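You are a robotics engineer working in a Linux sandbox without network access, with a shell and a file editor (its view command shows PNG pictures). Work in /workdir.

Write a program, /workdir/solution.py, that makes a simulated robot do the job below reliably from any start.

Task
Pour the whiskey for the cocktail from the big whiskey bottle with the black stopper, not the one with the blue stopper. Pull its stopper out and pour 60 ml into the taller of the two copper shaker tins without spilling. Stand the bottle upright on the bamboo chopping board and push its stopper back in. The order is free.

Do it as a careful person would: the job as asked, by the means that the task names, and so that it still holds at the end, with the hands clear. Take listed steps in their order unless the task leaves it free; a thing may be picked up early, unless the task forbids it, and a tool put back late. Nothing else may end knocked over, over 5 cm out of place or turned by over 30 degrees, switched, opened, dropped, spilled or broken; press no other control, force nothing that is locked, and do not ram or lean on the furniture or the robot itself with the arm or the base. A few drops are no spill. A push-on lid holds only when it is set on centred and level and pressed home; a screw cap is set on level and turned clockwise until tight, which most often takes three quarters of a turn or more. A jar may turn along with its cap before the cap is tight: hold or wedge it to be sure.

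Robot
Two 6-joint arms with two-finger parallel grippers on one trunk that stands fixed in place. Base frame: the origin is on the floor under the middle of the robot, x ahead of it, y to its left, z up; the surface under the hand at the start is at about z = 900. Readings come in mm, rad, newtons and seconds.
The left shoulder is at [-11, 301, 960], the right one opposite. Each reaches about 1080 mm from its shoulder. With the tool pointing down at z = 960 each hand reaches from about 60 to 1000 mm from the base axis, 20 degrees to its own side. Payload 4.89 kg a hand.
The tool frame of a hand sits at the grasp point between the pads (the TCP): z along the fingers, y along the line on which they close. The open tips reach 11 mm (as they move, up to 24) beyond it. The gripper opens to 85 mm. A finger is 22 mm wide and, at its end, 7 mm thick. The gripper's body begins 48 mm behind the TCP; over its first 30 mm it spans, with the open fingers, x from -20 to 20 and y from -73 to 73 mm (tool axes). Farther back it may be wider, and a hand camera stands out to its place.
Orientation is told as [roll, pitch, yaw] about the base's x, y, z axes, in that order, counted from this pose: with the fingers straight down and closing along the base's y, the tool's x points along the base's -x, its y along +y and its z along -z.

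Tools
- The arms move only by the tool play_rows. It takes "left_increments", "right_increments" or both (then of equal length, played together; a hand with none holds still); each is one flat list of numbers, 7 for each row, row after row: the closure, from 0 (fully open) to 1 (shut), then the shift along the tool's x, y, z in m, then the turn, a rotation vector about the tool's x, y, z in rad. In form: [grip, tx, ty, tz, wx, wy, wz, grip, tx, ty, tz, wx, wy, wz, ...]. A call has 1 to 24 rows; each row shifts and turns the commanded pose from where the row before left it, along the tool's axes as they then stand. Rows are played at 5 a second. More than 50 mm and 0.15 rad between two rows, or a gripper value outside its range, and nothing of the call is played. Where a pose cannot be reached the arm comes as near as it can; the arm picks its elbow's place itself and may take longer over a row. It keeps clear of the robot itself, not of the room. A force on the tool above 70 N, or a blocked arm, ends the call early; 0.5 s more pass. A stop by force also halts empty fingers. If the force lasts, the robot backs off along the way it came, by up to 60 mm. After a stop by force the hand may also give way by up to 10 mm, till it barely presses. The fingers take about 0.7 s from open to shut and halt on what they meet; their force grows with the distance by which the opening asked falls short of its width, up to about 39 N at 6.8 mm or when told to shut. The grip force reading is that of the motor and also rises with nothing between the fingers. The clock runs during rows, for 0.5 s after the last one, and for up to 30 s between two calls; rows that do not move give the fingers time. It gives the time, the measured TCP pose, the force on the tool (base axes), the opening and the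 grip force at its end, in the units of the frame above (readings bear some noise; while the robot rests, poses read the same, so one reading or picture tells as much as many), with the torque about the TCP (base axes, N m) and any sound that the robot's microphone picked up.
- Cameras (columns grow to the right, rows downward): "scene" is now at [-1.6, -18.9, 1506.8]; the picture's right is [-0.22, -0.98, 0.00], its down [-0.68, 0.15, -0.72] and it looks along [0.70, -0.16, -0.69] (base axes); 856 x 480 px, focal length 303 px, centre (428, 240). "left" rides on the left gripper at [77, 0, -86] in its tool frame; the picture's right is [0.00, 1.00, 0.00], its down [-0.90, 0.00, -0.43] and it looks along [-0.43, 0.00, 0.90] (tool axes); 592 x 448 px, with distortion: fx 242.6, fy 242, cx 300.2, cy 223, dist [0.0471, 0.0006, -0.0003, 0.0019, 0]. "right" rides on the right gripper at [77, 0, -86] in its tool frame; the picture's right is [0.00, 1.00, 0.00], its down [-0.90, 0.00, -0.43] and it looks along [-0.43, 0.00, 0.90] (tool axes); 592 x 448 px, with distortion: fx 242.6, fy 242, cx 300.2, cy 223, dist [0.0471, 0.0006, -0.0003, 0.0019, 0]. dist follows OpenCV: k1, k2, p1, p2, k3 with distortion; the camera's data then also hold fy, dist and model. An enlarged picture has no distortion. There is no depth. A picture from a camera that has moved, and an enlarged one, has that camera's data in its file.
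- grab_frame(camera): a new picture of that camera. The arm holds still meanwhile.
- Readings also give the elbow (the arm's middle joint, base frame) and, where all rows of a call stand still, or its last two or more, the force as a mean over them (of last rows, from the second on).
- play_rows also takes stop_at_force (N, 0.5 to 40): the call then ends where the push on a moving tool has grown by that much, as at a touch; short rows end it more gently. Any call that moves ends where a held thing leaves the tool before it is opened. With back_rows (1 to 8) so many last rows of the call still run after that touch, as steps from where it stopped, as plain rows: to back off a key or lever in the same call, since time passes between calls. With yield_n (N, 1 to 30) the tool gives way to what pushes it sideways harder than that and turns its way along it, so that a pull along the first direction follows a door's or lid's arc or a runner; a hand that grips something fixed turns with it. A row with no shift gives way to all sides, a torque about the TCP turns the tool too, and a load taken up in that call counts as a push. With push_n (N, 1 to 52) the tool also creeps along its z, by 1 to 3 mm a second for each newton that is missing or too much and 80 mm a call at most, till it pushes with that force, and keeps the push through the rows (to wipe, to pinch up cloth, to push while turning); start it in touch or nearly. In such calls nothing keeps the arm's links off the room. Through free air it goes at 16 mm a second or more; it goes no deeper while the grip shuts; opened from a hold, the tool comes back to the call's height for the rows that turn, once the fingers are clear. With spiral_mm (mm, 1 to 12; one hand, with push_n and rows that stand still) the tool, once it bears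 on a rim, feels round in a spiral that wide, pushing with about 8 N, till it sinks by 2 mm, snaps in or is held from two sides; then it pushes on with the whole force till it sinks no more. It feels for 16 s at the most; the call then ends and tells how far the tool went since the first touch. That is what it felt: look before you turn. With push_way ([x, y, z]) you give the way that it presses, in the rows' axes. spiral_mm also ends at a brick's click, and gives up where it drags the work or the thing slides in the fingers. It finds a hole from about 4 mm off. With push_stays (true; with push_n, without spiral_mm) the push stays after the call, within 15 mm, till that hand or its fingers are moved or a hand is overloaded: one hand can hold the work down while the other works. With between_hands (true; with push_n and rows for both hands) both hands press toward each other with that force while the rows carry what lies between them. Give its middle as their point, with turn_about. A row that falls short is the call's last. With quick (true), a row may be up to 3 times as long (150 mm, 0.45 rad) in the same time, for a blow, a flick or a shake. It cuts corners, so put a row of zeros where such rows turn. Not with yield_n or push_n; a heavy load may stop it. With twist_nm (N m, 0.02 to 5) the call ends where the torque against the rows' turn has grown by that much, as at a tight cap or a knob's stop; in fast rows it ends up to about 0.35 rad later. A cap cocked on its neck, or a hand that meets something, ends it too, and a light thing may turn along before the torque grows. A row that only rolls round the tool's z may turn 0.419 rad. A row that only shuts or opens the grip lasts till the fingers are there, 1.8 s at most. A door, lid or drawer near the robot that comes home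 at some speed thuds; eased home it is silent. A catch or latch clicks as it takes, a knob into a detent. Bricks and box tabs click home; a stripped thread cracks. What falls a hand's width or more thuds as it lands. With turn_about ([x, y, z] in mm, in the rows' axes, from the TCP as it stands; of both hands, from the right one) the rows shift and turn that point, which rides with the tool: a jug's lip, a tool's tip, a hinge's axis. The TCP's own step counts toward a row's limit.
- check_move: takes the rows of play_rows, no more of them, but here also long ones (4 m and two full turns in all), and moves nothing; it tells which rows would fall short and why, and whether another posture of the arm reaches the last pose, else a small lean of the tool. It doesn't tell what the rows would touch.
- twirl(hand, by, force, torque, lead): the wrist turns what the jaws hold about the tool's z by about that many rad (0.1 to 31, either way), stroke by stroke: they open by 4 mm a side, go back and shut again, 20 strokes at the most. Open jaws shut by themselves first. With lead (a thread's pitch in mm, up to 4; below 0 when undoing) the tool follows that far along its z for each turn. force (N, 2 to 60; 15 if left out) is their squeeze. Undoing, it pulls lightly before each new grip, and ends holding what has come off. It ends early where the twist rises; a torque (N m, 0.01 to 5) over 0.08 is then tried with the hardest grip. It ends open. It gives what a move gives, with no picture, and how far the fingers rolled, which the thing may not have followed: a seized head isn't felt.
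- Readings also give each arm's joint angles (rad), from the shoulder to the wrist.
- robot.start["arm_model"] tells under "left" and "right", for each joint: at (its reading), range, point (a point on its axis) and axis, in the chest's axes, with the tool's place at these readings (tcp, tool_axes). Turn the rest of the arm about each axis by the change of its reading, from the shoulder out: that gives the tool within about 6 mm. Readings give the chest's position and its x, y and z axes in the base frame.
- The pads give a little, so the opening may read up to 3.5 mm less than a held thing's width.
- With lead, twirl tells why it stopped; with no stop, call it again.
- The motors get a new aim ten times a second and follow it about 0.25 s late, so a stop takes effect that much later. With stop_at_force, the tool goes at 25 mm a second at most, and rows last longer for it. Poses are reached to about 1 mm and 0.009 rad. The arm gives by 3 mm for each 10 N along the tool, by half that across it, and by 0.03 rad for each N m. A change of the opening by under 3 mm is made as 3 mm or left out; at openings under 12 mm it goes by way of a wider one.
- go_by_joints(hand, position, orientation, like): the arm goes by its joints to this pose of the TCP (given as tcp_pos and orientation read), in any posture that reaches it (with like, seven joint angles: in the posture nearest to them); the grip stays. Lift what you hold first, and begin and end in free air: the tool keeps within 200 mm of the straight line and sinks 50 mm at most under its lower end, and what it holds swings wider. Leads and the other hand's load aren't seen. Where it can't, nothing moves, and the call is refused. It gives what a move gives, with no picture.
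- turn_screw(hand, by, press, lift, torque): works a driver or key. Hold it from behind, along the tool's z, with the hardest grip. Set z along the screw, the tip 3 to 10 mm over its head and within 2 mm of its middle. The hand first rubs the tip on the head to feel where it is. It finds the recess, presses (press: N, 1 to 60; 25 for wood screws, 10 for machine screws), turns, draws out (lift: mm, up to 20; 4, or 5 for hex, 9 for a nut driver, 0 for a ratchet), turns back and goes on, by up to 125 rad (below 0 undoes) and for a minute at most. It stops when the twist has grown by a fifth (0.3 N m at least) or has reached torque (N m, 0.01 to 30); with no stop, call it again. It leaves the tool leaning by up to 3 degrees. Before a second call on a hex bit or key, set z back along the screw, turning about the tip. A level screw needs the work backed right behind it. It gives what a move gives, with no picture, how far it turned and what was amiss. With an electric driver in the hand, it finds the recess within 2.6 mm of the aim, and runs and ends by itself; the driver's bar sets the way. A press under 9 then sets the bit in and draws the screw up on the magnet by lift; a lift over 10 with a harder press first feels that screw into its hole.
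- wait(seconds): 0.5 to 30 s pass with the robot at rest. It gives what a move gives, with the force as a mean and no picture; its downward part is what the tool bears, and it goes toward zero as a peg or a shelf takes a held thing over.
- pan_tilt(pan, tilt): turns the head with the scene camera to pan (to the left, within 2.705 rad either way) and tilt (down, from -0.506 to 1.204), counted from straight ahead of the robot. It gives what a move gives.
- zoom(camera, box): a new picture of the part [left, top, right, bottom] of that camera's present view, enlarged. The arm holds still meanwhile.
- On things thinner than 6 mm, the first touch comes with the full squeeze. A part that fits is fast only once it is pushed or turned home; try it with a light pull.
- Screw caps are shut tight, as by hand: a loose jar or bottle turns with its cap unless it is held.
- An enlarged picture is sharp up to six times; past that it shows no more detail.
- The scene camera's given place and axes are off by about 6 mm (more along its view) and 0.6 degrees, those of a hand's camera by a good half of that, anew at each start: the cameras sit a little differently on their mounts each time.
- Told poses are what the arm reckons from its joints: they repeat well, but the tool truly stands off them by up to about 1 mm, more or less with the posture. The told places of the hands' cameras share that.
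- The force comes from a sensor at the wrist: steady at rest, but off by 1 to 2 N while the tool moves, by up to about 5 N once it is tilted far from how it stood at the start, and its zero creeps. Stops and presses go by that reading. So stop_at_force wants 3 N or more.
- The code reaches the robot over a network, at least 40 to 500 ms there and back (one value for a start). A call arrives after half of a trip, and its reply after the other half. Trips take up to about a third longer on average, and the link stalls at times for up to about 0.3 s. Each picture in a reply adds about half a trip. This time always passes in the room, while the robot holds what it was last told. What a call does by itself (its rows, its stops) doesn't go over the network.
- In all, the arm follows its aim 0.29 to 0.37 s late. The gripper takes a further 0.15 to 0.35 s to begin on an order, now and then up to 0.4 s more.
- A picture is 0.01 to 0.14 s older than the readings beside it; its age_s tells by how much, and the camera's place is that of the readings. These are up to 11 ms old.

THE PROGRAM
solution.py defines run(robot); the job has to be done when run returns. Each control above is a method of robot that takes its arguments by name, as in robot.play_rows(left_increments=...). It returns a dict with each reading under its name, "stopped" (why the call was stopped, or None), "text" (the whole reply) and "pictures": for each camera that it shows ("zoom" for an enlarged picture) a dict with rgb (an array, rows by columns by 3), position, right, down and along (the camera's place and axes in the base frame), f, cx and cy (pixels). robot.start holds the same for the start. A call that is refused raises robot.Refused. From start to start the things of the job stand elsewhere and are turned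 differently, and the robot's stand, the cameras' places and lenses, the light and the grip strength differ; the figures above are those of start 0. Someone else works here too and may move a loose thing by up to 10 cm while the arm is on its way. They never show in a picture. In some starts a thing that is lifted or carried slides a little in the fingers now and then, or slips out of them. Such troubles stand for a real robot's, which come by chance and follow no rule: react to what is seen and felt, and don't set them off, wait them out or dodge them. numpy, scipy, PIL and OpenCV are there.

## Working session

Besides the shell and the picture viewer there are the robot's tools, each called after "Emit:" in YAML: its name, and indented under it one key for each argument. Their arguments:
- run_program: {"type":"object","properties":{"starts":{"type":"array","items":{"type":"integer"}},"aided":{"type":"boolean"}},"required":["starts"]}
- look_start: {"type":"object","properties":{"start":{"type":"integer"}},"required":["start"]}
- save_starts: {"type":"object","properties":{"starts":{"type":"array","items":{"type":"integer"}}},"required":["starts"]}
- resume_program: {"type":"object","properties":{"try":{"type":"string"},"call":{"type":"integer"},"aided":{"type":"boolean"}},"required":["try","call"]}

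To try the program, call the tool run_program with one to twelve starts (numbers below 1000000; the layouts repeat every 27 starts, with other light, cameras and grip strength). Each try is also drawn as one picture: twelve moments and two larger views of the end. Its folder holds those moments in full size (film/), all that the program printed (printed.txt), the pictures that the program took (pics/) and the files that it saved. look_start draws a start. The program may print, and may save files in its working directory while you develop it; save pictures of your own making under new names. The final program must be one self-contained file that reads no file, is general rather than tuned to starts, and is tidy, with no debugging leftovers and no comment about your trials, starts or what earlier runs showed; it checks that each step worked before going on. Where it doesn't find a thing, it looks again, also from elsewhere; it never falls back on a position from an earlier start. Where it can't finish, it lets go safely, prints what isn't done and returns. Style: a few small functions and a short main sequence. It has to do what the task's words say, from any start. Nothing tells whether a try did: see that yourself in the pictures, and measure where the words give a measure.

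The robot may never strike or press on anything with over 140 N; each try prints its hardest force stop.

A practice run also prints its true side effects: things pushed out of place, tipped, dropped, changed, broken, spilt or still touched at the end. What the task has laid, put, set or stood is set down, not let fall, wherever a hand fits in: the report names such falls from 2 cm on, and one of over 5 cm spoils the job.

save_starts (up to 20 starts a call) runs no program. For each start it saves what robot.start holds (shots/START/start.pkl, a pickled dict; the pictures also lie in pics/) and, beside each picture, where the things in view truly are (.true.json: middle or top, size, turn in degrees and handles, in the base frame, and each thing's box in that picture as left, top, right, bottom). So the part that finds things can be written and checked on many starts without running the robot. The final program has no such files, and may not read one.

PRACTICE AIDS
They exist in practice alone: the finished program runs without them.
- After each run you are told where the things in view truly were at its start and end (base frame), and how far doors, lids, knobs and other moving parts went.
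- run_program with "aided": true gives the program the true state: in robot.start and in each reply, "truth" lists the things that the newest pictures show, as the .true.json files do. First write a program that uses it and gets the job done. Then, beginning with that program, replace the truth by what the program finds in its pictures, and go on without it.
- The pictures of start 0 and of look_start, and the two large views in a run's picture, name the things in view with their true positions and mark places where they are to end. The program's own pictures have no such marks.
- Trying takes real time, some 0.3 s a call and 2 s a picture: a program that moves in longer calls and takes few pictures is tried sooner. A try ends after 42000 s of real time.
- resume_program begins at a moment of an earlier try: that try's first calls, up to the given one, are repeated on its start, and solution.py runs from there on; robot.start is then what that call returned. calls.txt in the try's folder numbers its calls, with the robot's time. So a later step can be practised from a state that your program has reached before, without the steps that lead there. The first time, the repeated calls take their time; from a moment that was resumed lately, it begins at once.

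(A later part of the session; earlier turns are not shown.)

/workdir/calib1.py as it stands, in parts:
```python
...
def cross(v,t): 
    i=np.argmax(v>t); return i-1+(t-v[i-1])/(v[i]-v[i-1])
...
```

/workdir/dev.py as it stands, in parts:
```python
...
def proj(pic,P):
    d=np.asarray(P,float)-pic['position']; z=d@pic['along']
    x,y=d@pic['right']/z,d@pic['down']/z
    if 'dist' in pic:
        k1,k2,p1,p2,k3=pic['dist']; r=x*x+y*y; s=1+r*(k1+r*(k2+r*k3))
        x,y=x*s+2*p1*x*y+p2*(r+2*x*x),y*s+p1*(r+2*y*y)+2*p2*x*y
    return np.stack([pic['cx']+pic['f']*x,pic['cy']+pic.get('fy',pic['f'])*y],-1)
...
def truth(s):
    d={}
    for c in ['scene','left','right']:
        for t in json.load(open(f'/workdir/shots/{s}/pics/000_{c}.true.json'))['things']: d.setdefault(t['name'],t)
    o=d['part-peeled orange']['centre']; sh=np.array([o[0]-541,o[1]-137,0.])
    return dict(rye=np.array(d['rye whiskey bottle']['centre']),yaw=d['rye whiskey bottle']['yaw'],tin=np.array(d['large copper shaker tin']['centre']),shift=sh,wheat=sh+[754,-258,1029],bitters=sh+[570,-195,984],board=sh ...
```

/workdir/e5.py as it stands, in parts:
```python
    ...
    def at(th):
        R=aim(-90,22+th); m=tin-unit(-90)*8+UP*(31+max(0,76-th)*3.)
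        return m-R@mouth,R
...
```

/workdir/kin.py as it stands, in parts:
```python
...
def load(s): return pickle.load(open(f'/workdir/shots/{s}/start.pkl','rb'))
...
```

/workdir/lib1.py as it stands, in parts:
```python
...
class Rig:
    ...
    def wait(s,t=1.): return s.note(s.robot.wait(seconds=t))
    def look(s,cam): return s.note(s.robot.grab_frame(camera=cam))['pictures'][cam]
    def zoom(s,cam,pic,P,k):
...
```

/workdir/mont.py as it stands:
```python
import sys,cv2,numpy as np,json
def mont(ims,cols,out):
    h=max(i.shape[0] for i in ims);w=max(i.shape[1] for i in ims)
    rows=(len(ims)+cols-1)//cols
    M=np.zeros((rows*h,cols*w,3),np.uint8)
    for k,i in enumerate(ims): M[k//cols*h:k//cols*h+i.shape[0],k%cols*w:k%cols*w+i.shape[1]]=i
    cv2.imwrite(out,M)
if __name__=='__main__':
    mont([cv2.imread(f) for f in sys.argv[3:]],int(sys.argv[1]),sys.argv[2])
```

View /workdir/tmp/m1.png

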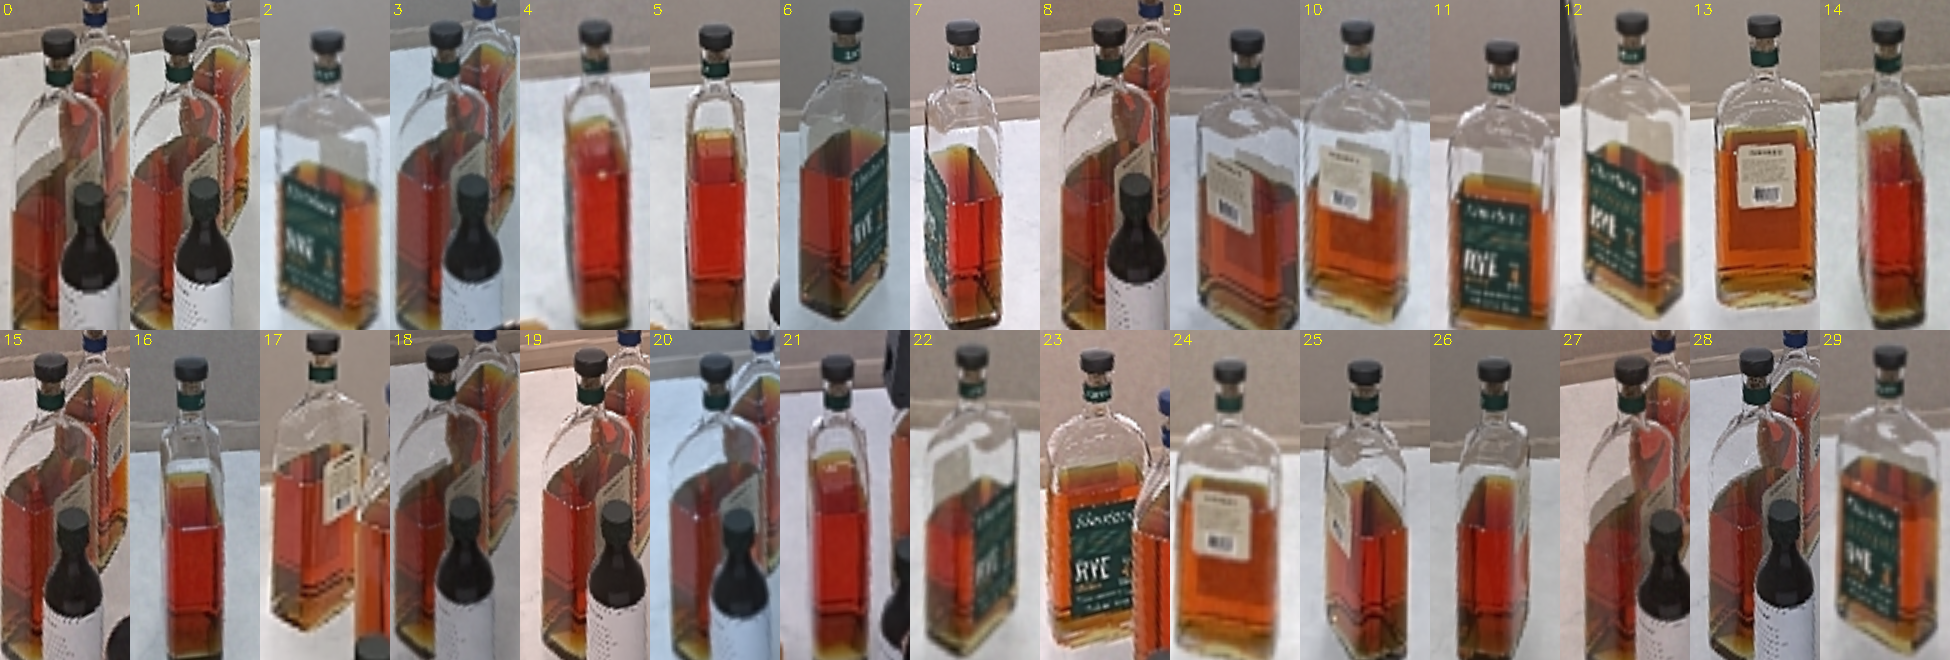

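```bash
cd /workdir; mkdir -p src; cat > src/a_base.py <<'E'
"""Pour 60 ml from the black-stoppered whiskey bottle into the tall shaker tin.

The left hand carries the bottle by its neck to the chopping board, takes it there by
its body and pours. The right hand draws the stopper, keeps it and pushes it back.
The amount is read from the level in the bottle, held up before the head camera.

Lengths are in mm and angles in degrees. A pose is a 4 x 4 matrix. A hand's pose has x
along the fingers and y along their closing line; the bottle's pose has its origin in
the middle of the foot, z up its axis and x along its wide side, away from the hand.
"""
import cv2
import numpy as np
from scipy.spatial.transform import Rotation

WANTED_ML = 60.0
COUNTER_Z, BOARD_Z = 900.0, 918.0
TIN_HEIGHT, TIN_RADIUS = 176.0, 45.5

# The bottle; heights are above its foot.
HALF_WIDTH, HALF_DEPTH, CORNER = 49.0, 28.5, 9.0
BAND_Z, BAND_WIDTH = 236.5, 27.5        # the green band round the neck
MOUTH_Z, STOPPER_TOP = 258.0, 274.0
NECK_GAP, BODY_GAP, STOPPER_GAP = 29.0, 57.0, 35.0
ML_PER_MM = 4.7

UP = np.array([0.0, 0.0, 1.0])
TOOL_AXES = np.array([[0.0, 0.0, 1.0], [0.0, 1.0, 0.0], [-1.0, 0.0, 0.0]])


class Trouble(Exception):
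    """A step did not work."""


# ---------------------------------------------------------------- poses and hands

def heading(azimuth):
    return np.array([np.cos(np.radians(azimuth)), np.sin(np.radians(azimuth)), 0.0])


def pose(place, azimuth=0.0, pitch=0.0):
    """The pose at place, turned left by azimuth and then tipped forward by pitch."""
    out = np.eye(4)
    out[:3, :3] = Rotation.from_euler("ZY", [azimuth, pitch], degrees=True).as_matrix()
    out[:3, 3] = place
    return out


def raised(at, height):
    return pose(UP * height) @ at


def drawn_back(at, distance):
    return at @ pose([-distance, 0, 0])


def turn_between(a, b):
    return Rotation.from_matrix(a[:3, :3].T @ b[:3, :3]).as_rotvec()


def eased(poses, speed):
    """Poses for single rows along the given ones, starting and ending gently."""
    legs = list(zip(poses, poses[1:]))
    lengths = [max(np.linalg.norm(b[:3, 3] - a[:3, 3]), 300 * np.linalg.norm(turn_between(a, b)), 0.01)
               for a, b in legs]
    count = int(np.ceil(sum(lengths) / speed)) + 2
    steps = np.minimum(np.minimum(np.arange(count), np.arange(count)[::-1]) + 1, 3)
    out = []
    for t in np.interp(np.cumsum(steps) / steps.sum() * sum(lengths),
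                       np.cumsum([0] + lengths), np.arange(len(poses))):
        leg = min(int(t), len(legs) - 1)
        (a, b), part = legs[leg], t - leg
        between = a + (b - a) * part
        between[:3, :3] = a[:3, :3] @ Rotation.from_rotvec(turn_between(a, b) * part).as_matrix()
        out.append(between)
    return out


class Hand:
    """One arm: `at` is where it is, `aim` where it was last sent."""

    def __init__(self, robot, side):
        self.robot, self.side, self.aim, self.closure = robot, side, None, 0.0
        self.read(robot.start)

    def read(self, reply):
        self.at = pose(reply[self.side + "_tcp_pos"])
        turn = Rotation.from_euler("xyz", reply[self.side + "_orientation"]).as_matrix()
        self.at[:3, :3] = turn @ pose([0, 0, 0], 0, 90)[:3, :3]
        self.gap = reply[self.side + "_finger_gap"]
        self.force = np.array(reply.get(self.side + "_mean force", reply[self.side + "_force"]))
        if (self.aim is None or reply["stopped"] or np.abs(self.at - self.aim)[:3, 3].max() > 2.5
                or np.linalg.norm(turn_between(self.at, self.aim)) > 0.025):
            self.aim = self.at.copy()
        return reply

    def rows(self, poses):
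        numbers = []
        for a, b in zip([self.aim] + poses, poses):
            shift = a[:3, :3].T @ (b[:3, 3] - a[:3, 3]) / 1000
            numbers += [self.closure, *(shift @ TOOL_AXES), *(turn_between(a, b) @ TOOL_AXES)]
        return {self.side + "_increments": [float(n) for n in numbers]}

    def play(self, poses, **feel):
        """One row for each pose. Returns why the hand stopped early, or None."""
        for first in range(0, len(poses), 24):
            part = poses[first:first + 24]
            reply = self.robot.play_rows(**self.rows(part), **feel)
            self.aim = part[-1]
            if self.read(reply)["stopped"]:
                return reply["stopped"]
        return None

    def move(self, *poses, speed=32.0):
        """Go through free air; speed is in mm a row."""
        stopped = self.play(eased([self.aim, *poses], speed))
        if stopped or np.linalg.norm(self.at[:3, 3] - poses[-1][:3, 3]) > 8:
            raise Trouble(f"the {self.side} hand did not get through ({stopped or 'out of reach'})")

    def feel(self, goal, force, speed=2.5):
        """Go toward goal until something is touched; tells whether it was."""
        return self.play(eased([self.aim, goal], speed), stop_at_force=force) is not None

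    def reaches(self, *poses):
        return "every row is in reach" in self.robot.check_move(**self.rows(list(poses)))["text"]

    def jaws(self, opening):
        self.closure = 1 - opening / 85
        self.play([self.aim] * 2)

    def holds(self, width):
        return self.closure == 1 and abs(self.gap - width) < 3.5

    def rest(self, seconds=0.5):
        self.read(self.robot.wait(seconds=seconds))


E
cat > src/b_vision.py <<'E'
# ---------------------------------------------------------------- pictures

def pixels(picture, points):
    offset = np.asarray(points, float) - picture["position"]
    depth = np.maximum(offset @ picture["along"], 1.0)
    x, y = offset @ picture["right"] / depth, offset @ picture["down"] / depth
    if "dist" in picture:
        k1, k2, p1, p2, _ = picture["dist"]
        r2 = x * x + y * y
        bulge = 1 + r2 * (k1 + r2 * k2)
        x, y = (x * bulge + 2 * p1 * x * y + p2 * (r2 + 2 * x * x),
                y * bulge + 2 * p2 * x * y + p1 * (r2 + 2 * y * y))
    return picture["cx"] + picture["f"] * x, picture["cy"] + picture.get("fy", picture["f"]) * y


def sample(picture, image, points):
    """The values of an image of the picture's size at a grid of points in the room."""
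    u, v = pixels(picture, points)
    return cv2.remap(image, u.astype(np.float32), v.astype(np.float32), cv2.INTER_LINEAR)


def grid(origin, across, columns, down, rows):
    return origin + np.asarray(columns)[None, :, None] * across + np.asarray(rows)[:, None, None] * down


def level_grid(xs, ys, height):
    return grid(UP * height, heading(0), xs, heading(90), ys)


def sideways(picture, points):
    """The level direction square to the camera's line of sight, to its left."""
    left = np.cross(UP, points - picture["position"])
    return left / np.linalg.norm(left, axis=-1, keepdims=True)


def ramp(values, low, high):
    return np.clip((values - low) / (high - low), 0, 1).astype(np.float32)


def tints(colour):
    """How far each pixel has each of the colours that tell the things apart, 0 to 1."""
    red, green, blue = np.moveaxis(colour, -1, 0)
    total = red + green + blue + 0.08
    out = {"green": ramp((green - red) / total, 0.02, 0.10) * ramp((green - blue) / total, -0.05, -0.01),
           "blue": ramp((blue - green) / total, 0.04, 0.12),
           "amber": ramp((red - blue) / total, 0.10, 0.34),
           "white": ramp(colour.min(-1), 0.45, 0.7)}
    out["black"] = ramp(colour.max(-1), 0.45, 0.28) * (1 - out["blue"]) * (1 - out["amber"])
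    return out


class Cameras:
    """Takes pictures and adds "colour", balanced so that the marble top is white."""

    def __init__(self, robot):
        self.robot, self.white, self.last = robot, {}, {}
        for name, picture in robot.start["pictures"].items():
            rgb = picture["rgb"].reshape(-1, 3).astype(np.float32)
            rgb = rgb[rgb.max(1) < 252]
            self.white[name] = np.median(rgb[rgb.min(1) >= np.percentile(rgb.min(1), 85)], axis=0)

    def balanced(self, name, picture):
        return dict(picture, colour=picture["rgb"].astype(np.float32) / self.white[name])

    def look(self, name):
        self.last[name] = self.balanced(name, self.robot.grab_frame(camera=name)["pictures"][name])
        return self.last[name]

    def turn_head(self, target):
        x, y, z = np.asarray(target) - UP * 1550
        self.robot.pan_tilt(pan=float(np.arctan2(y, x)), tilt=float(np.arctan2(-z, np.hypot(x, y))))
        return self.look("scene")

    def zoom(self, name, target, span):
        """An enlargement, span mm high at target. The camera stands as at its last look."""
        picture = self.last[name]
        size = np.array(picture["rgb"].shape[1::-1])
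        share = span / np.linalg.norm(target - picture["position"]) * picture["f"] / size[1]
        half = size / 2 * np.clip(share, 1 / 6, 0.9)
        middle = np.clip(pixels(picture, target), half, size - half)
        box = [int(n) for n in (*(middle - half), *(middle + half))]
        return self.balanced(name, self.robot.zoom(camera=name, box=box)["pictures"]["zoom"])


# ---------------------------------------------------------------- finding things

# What a bottle looks like from the side: (tint, height, offsets from its axis, weight).
RYE = [("black", 268, (-11, 0, 11), 0.5), ("black", 268, (-27, 27), -0.5),
       ("green", 232, (-9, 0, 9), 0.5), ("green", 232, (-24, 24), -0.5), ("green", 205, (0,), -0.3)]
WHEAT = [("blue", 268, (-11, 0, 11), 0.6), ("blue", 268, (-27, 27), -0.6), ("blue", 232, (-9, 0, 9), 0.4)]
BITTERS = [("black", 164, (-8, 0, 8), 0.3), ("black", 164, (-24, 24), -0.3), ("black", 112, (-16, 0, 16), 0.4),
           ("black", 112, (-36, 36), -0.3), ("white", 50, (-14, 0, 14), 0.3)]


def find_bottle(picture, looks):
    """Roughly where the foot of such a bottle stands on the counter, or None."""
    feet = level_grid(np.arange(350, 1100, 5.0), np.arange(-500, 350, 3.0), COUNTER_Z)
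    left, tint, score = sideways(picture, feet), tints(picture["colour"]), 0
    for name, height, offsets, weight in looks:
        score += weight * np.mean([sample(picture, tint[name], feet + UP * height + left * offset)
                                   for offset in offsets], axis=0)
    score = cv2.GaussianBlur(score, (0, 0), 1.5)
    return feet[np.unravel_index(score.argmax(), score.shape)] if score.max() > 0.55 else None


def span_of(profile, places, level):
    """The first and the last place where the profile passes level."""
    above = np.flatnonzero(profile > level)
    if len(above) == 0 or above[0] == 0 or above[-1] == len(profile) - 1:
        return None
    return np.array([np.interp(level, profile[[outer, inner]], places[[outer, inner]])
                     for outer, inner in ((above[0] - 1, above[0]), (above[-1] + 1, above[-1]))])


def find_band(picture, near, reach, stoppered=False):
    """The middle and the width of the neck's band as seen in the upright plane through near."""
    left = sideways(picture, near)
    across, heights = np.arange(-reach, reach, 0.33), np.arange(-55, 75, 0.33)
    colour = sample(picture, picture["colour"], grid(near, left, across, UP, heights))
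    tint = tints(cv2.GaussianBlur(colour, (0, 0), 1))
    mask = cv2.morphologyEx((tint["green"] > 0.5).astype(np.uint8), cv2.MORPH_OPEN, np.ones((5, 5)))
    mask = cv2.morphologyEx(mask, cv2.MORPH_CLOSE, np.ones((13, 13)))
    found = []
    for x, y, w, h, area in cv2.connectedComponentsWithStats(mask)[2][1:]:
        if not (45 < w < 170 and 0.4 < h / w < 1.0 and area > 0.6 * w * h) or min(x, y) < 10:
            continue
        head = tint["black"][y + h // 2 + w: y + h // 2 + int(1.25 * w), x:x + w]
        if stoppered and (head.size == 0 or head.mean() < 0.5):
            continue
        columns, rows = slice(x - 10, x + w + 10), slice(y - 10, y + h + 10)
        excess = np.maximum(colour[rows, columns, 1] - colour[rows, columns, 0], 0) * (tint["green"][rows, columns] > 0)
        wide = np.percentile(excess, 75, axis=0)
        tall = np.percentile(excess[:, 10 + w // 5:10 + w - w // 5], 75, axis=1)
        sides = span_of(wide, across[columns], 0.4 * np.median(wide[10:-10]))
        ends = span_of(tall, heights[rows], 0.5 * np.median(tall[10:-10]))
        if sides is not None and ends is not None:
            found.append((near + left * sides.mean() + UP * ends.mean(), sides[1] - sides[0]))
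    return min(found, key=lambda band: np.linalg.norm(band[0] - near), default=None)


def find_outline(picture, foot, heights):
    """The bottle's right and left edge between those heights, as offsets from its axis."""
    across = np.arange(-72, 72, 0.25)
    strip = sample(picture, picture["colour"],
                   grid(foot, sideways(picture, foot), across, UP, np.arange(*heights)))
    profile = cv2.GaussianBlur(strip.mean(0, keepdims=True), (0, 0), 1.5)[0]
    edges = span_of(np.abs(np.gradient(profile, across, axis=0)).max(1), across, 0.025)
    if edges is None:
        raise Trouble("the bottle's outline is not to be seen")
    return edges


def rim_scores(picture, middles):
    """How well a dark mouth of the tall tin's size and height shows at each of these places."""
    shade = np.log(cv2.GaussianBlur(picture["colour"].mean(-1), (0, 0), 0.6) + 0.05)
    seen = np.ones_like(shade)
    steps = []
    for way in map(heading, range(0, 360, 10)):
        outside, inside = middles + way * (TIN_RADIUS + 2), middles + way * (TIN_RADIUS - 4)
        step = sample(picture, shade, outside) - sample(picture, shade, inside)
        steps.append(ramp(step, 0, 0.8) * sample(picture, seen, outside))
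    return np.mean(steps, axis=0)


def find_tin(picture, near, reach):
    """The middle of the tall tin's rim, or None."""
    for half, step in ((reach, 3.0), (6, 0.5)):
        offsets = np.arange(-half, half + step, step)
        middles = level_grid(near[0] + offsets, near[1] + offsets, COUNTER_Z + TIN_HEIGHT)
        scores = cv2.GaussianBlur(rim_scores(picture, middles), (0, 0), 1 / step)
        near = middles[np.unravel_index(scores.argmax(), scores.shape)]
    return near if scores.max() > 0.55 else None


def find_board(picture):
    """Places on the board with room for the bottle's foot, their room, and what lies on the board."""
    step = 3.0
    places = level_grid(np.arange(290, 900, step), np.arange(-300, 550, step), BOARD_Z)
    colour = cv2.GaussianBlur(sample(picture, picture["colour"], places), (0, 0), 1.5) + 0.03
    red, green, blue = np.moveaxis(colour, -1, 0)
    wood = ((blue < 0.6 * red) & (green > 0.55 * red) & (green < 0.85 * red) & (red > 0.4)).astype(np.uint8)
    count, labels, stats, _ = cv2.connectedComponentsWithStats(cv2.morphologyEx(wood, cv2.MORPH_OPEN, np.ones((9, 9))))
    if count < 2 or stats[1:, 4].max() * step ** 2 < 40000:
        return None
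    board = labels == 1 + stats[1:, 4].argmax()
    hues = np.log(np.dstack([red, (green / red) ** 3, blue / red]))
    bare = board & (np.abs(hues - np.median(hues[board], axis=0)).max(-1) < 0.3)
    whole = cv2.fillConvexPoly(np.zeros_like(wood), cv2.convexHull(cv2.findNonZero(board.astype(np.uint8))), 1)
    clutter = (cv2.erode(whole, np.ones((11, 11))) > 0) & ~bare
    clutter = cv2.morphologyEx(clutter.astype(np.uint8), cv2.MORPH_OPEN, np.ones((3, 3))) > 0
    room = cv2.distanceTransform(((whole > 0) & ~clutter).astype(np.uint8), cv2.DIST_L2, 5) * step
    roomy = room[::3, ::3] > 60
    return places[::3, ::3][roomy], room[::3, ::3][roomy], places[::3, ::3][clutter[::3, ::3]]


E
cat > t1.py <<'E'
import pickle,sys,time
from dev import truth,mont
exec(open('src/a_base.py').read()+open('src/b_vision.py').read())
np.set_printoptions(precision=0,suppress=True,linewidth=200)
class R: pass
ims=[]
for s in range(30):
    r=R(); r.start=pickle.load(open(f'shots/{s}/start.pkl','rb')); c=Cameras(r); T=truth(s)
    p=c.balanced('scene',r.start['pictures']['scene']); q=c.balanced('right',r.start['pictures']['right'])
    e=lambda a,b: None if a is None else (a-b)[:2]
    t0=time.time()
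    b=find_board(p)
    print(s,c.white['scene'],c.white['left'],c.white['right'],'rye',e(find_bottle(p,RYE),T['rye']),'wheat',e(find_bottle(p,WHEAT),T['wheat']),'bit',e(find_bottle(p,BITTERS),T['bitters']),'tin',e(find_tin(p,[500,-300],330),T['tin']),e(find_tin(q,[500,-300],330),T['tin']),'board',b and (len(b[0]),len(b[2])),round(time.time()-t0,1))
    im=sample(p,p['rgb'],level_grid(np.arange(-190,190,2.)+T['board'][0],np.arange(-220,220,2.)+T['board'][1],918))[...,::-1].copy()
    for P,col in ((b[0],(0,255,0)),(b[2],(255,0,0))):
        for x in P: cv2.circle(im,(int((x[0]-T['board'][0]+190)/2),int((x[1]-T['board'][1]+220)/2)),1,col,-1)
    ims.append(im)
mont(ims,10,'tmp/m1.png')
E
python3 t1.py
```

```text
0 [189. 183. 176.] [195. 194. 194.] [184. 183. 179.] rye [-20.  13.] wheat [-19.  10.] bit [-15.  10.] tin [-6.  8.] [-1. -0.] board (187, 124) 0.5
1 [201. 200. 197.] [226. 220. 216.] [229. 219. 208.] rye [-10.  17.] wheat [-14.  20.] bit [-5. 17.] tin [ 4. 18.] [-2.  2.] board (192, 121) 0.5
2 [194. 200. 210.] [193. 194. 200.] [172. 178. 188.] rye [-290.   61.] wheat [-19.   4.] bit [-15.   1.] tin [-4. -4.] [ 5. -2.] board (182, 120) 0.5
3 [176. 188. 197.] [178. 186. 195.] [161. 164. 168.] rye [-5. 11.] wheat [-4. 11.] bit [ 0. 11.] tin [2. 8.] [-4.  2.] board (204, 131) 0.5
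4 [202. 202. 207.] [201. 199. 204.] [224. 223. 228.] rye None wheat [  1. -14.] bit [ -5. -11.] tin [  2. -11.] [-2. -0.] board (197, 125) 0.5
5 [197. 196. 198.] [205. 204. 210.] [220. 221. 227.] rye [-12.   1.] wheat [-9.  2.] bit [-10.   2.] tin [2. 0.] [2. 2.] board (190, 135) 0.5
6 [160. 171. 179.] [176. 183. 189.] [172. 172. 179.] rye [26. -2.] wheat None bit [ 5. -1.] tin [10. -4.] [-0. -4.] board (225, 138) 0.5
7 [227. 223. 232.] [227. 228. 240.] [198. 196. 207.] rye [-1. 14.] wheat [ 1. 11.] bit [-5. 11.] tin [7. 8.] [-5.  0.] board (203, 136) 0.5
8 [195. 182. 178.] [197. 189. 184.] [190. 177. 173.] rye [-5. -4.] wheat [ 1. -7.] bit [-10.  -4.] tin [-1. -8.] [ 0. -0.] board (211, 140) 0.5
9 [174. 176. 183.] [182. 178. 184.] [206. 205. 211.] rye [-21. -11.] wheat None bit [-20.  -9.] tin [ -8. -10.] [ 4. -2.] board (190, 131) 0.5
10 [200. 206. 215.] [204. 203. 208.] [227. 223. 230.] rye [4. 9.] wheat None bit [-5.  8.] tin [4. 4.] [3. 4.] board (208, 136) 0.5
11 [196. 189. 192.] [199. 176. 168.] [181. 181. 187.] rye None wheat None bit [ 125. -274.] tin [-19.  -2.] [ 1. -2.] board (170, 133) 0.5
12 [217. 211. 209.] [213. 207. 203.] [205. 189. 181.] rye [23. -7.] wheat None bit [ 5. -9.] tin [ 10. -12.] [-1. -2.] board (223, 138) 0.5
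13 [206. 204. 203.] [239. 232. 230.] [231. 219. 215.] rye [ 15. -11.] wheat [ 16. -15.] bit [ 5. -9.] tin [ 10. -12.] [-1. -2.] board (218, 136) 0.5
14 [182. 183. 180.] [188. 187. 183.] [167. 166. 164.] rye [ 2. -2.] wheat [ 6. -2.] bit [ 0. -2.] tin [10. -5.] [2. 2.] board (190, 121) 0.5
15 [193. 181. 178.] [209. 218. 230.] [203. 209. 216.] rye [-10.  15.] wheat [-9. 18.] bit [-10.  15.] tin [ 2. 12.] [ 3. -2.] board (199, 132) 0.5
16 [170. 178. 187.] [182. 189. 198.] [211. 225. 237.] rye [-14.   4.] wheat [-14.   8.] bit [-10.   8.] tin [-2.  7.] [4. 2.] board (191, 126) 0.5
17 [213. 205. 200.] [211. 209. 214.] [194. 185. 181.] rye [61. -6.] wheat [46. -7.] bit [25. -1.] tin [25. -4.] [-2. -1.] board (246, 150) 0.5
18 [162. 158. 158.] [173. 164. 163.] [194. 181. 177.] rye [10. 12.] wheat [16. 12.] bit [10.  9.] tin [16.  7.] [ 2. -2.] board (190, 147) 0.5
19 [216. 196. 189.] [236. 226. 229.] [195. 195. 199.] rye [-5. -4.] wheat [ 1. -7.] bit [-5. -4.] tin [ 5. -4.] [-0.  2.] board (193, 137) 0.5
20 [170. 187. 207.] [192. 197. 209.] [192. 188. 192.] rye [-10.   0.] wheat [-9.  0.] bit [-10.  -3.] tin [ 0. -2.] [6. 3.] board (184, 131) 0.5
21 [178. 173. 183.] [184. 188. 202.] [190. 186. 191.] rye [-10.   9.] wheat None bit [ 195. -274.] tin [0. 8.] [-4.  0.] board (199, 124) 0.5
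22 [196. 192. 192.] [207. 203. 202.] [201. 189. 184.] rye None wheat None bit [5. 0.] tin [12. -3.] [-0.  1.] board (210, 138) 0.5
23 [224. 209. 209.] [215. 218. 224.] [235. 224. 226.] rye [-298.   62.] wheat [6. 5.] bit [0. 5.] tin [10.  2.] [4. 2.] board (192, 132) 0.5
24 [210. 202. 200.] [194. 190. 193.] [178. 175. 172.] rye [-21.   4.] wheat [-19.   5.] bit [-20.   5.] tin [-8.  6.] [-6.  0.] board (187, 140) 0.5
25 [184. 181. 183.] [214. 205. 202.] [203. 199. 196.] rye [-21.   0.] wheat [-19.   5.] bit [435. 254.] tin [-2.  4.] [2. 0.] board (178, 131) 0.5
26 [173. 170. 169.] [195. 193. 191.] [184. 188. 190.] rye [-16.   1.] wheat None bit [-10.   7.] tin [-0.  3.] [0. 6.] board (186, 129) 0.5
27 [188. 172. 167.] [183. 179. 177.] [202. 201. 204.] rye [-15.  -2.] wheat [-19.  -2.] bit [-20.  -2.] tin [-8. -6.] [-2.  3.] board (193, 125) 0.5
28 [180. 179. 186.] [193. 188. 191.] [172. 170. 177.] rye [ 0. -1.] wheat [ 1. -4.] bit [-5. -1.] tin [ 4. -4.] [-4.  2.] board (206, 133) 0.5
29 [187. 183. 184.] [228. 228. 234.] [202. 201. 205.] rye [10. -8.] wheat [ 6. -8.] bit [-5. -2.] tin [ 3. -4.] [0. 1.] board (219, 134) 0.5
```

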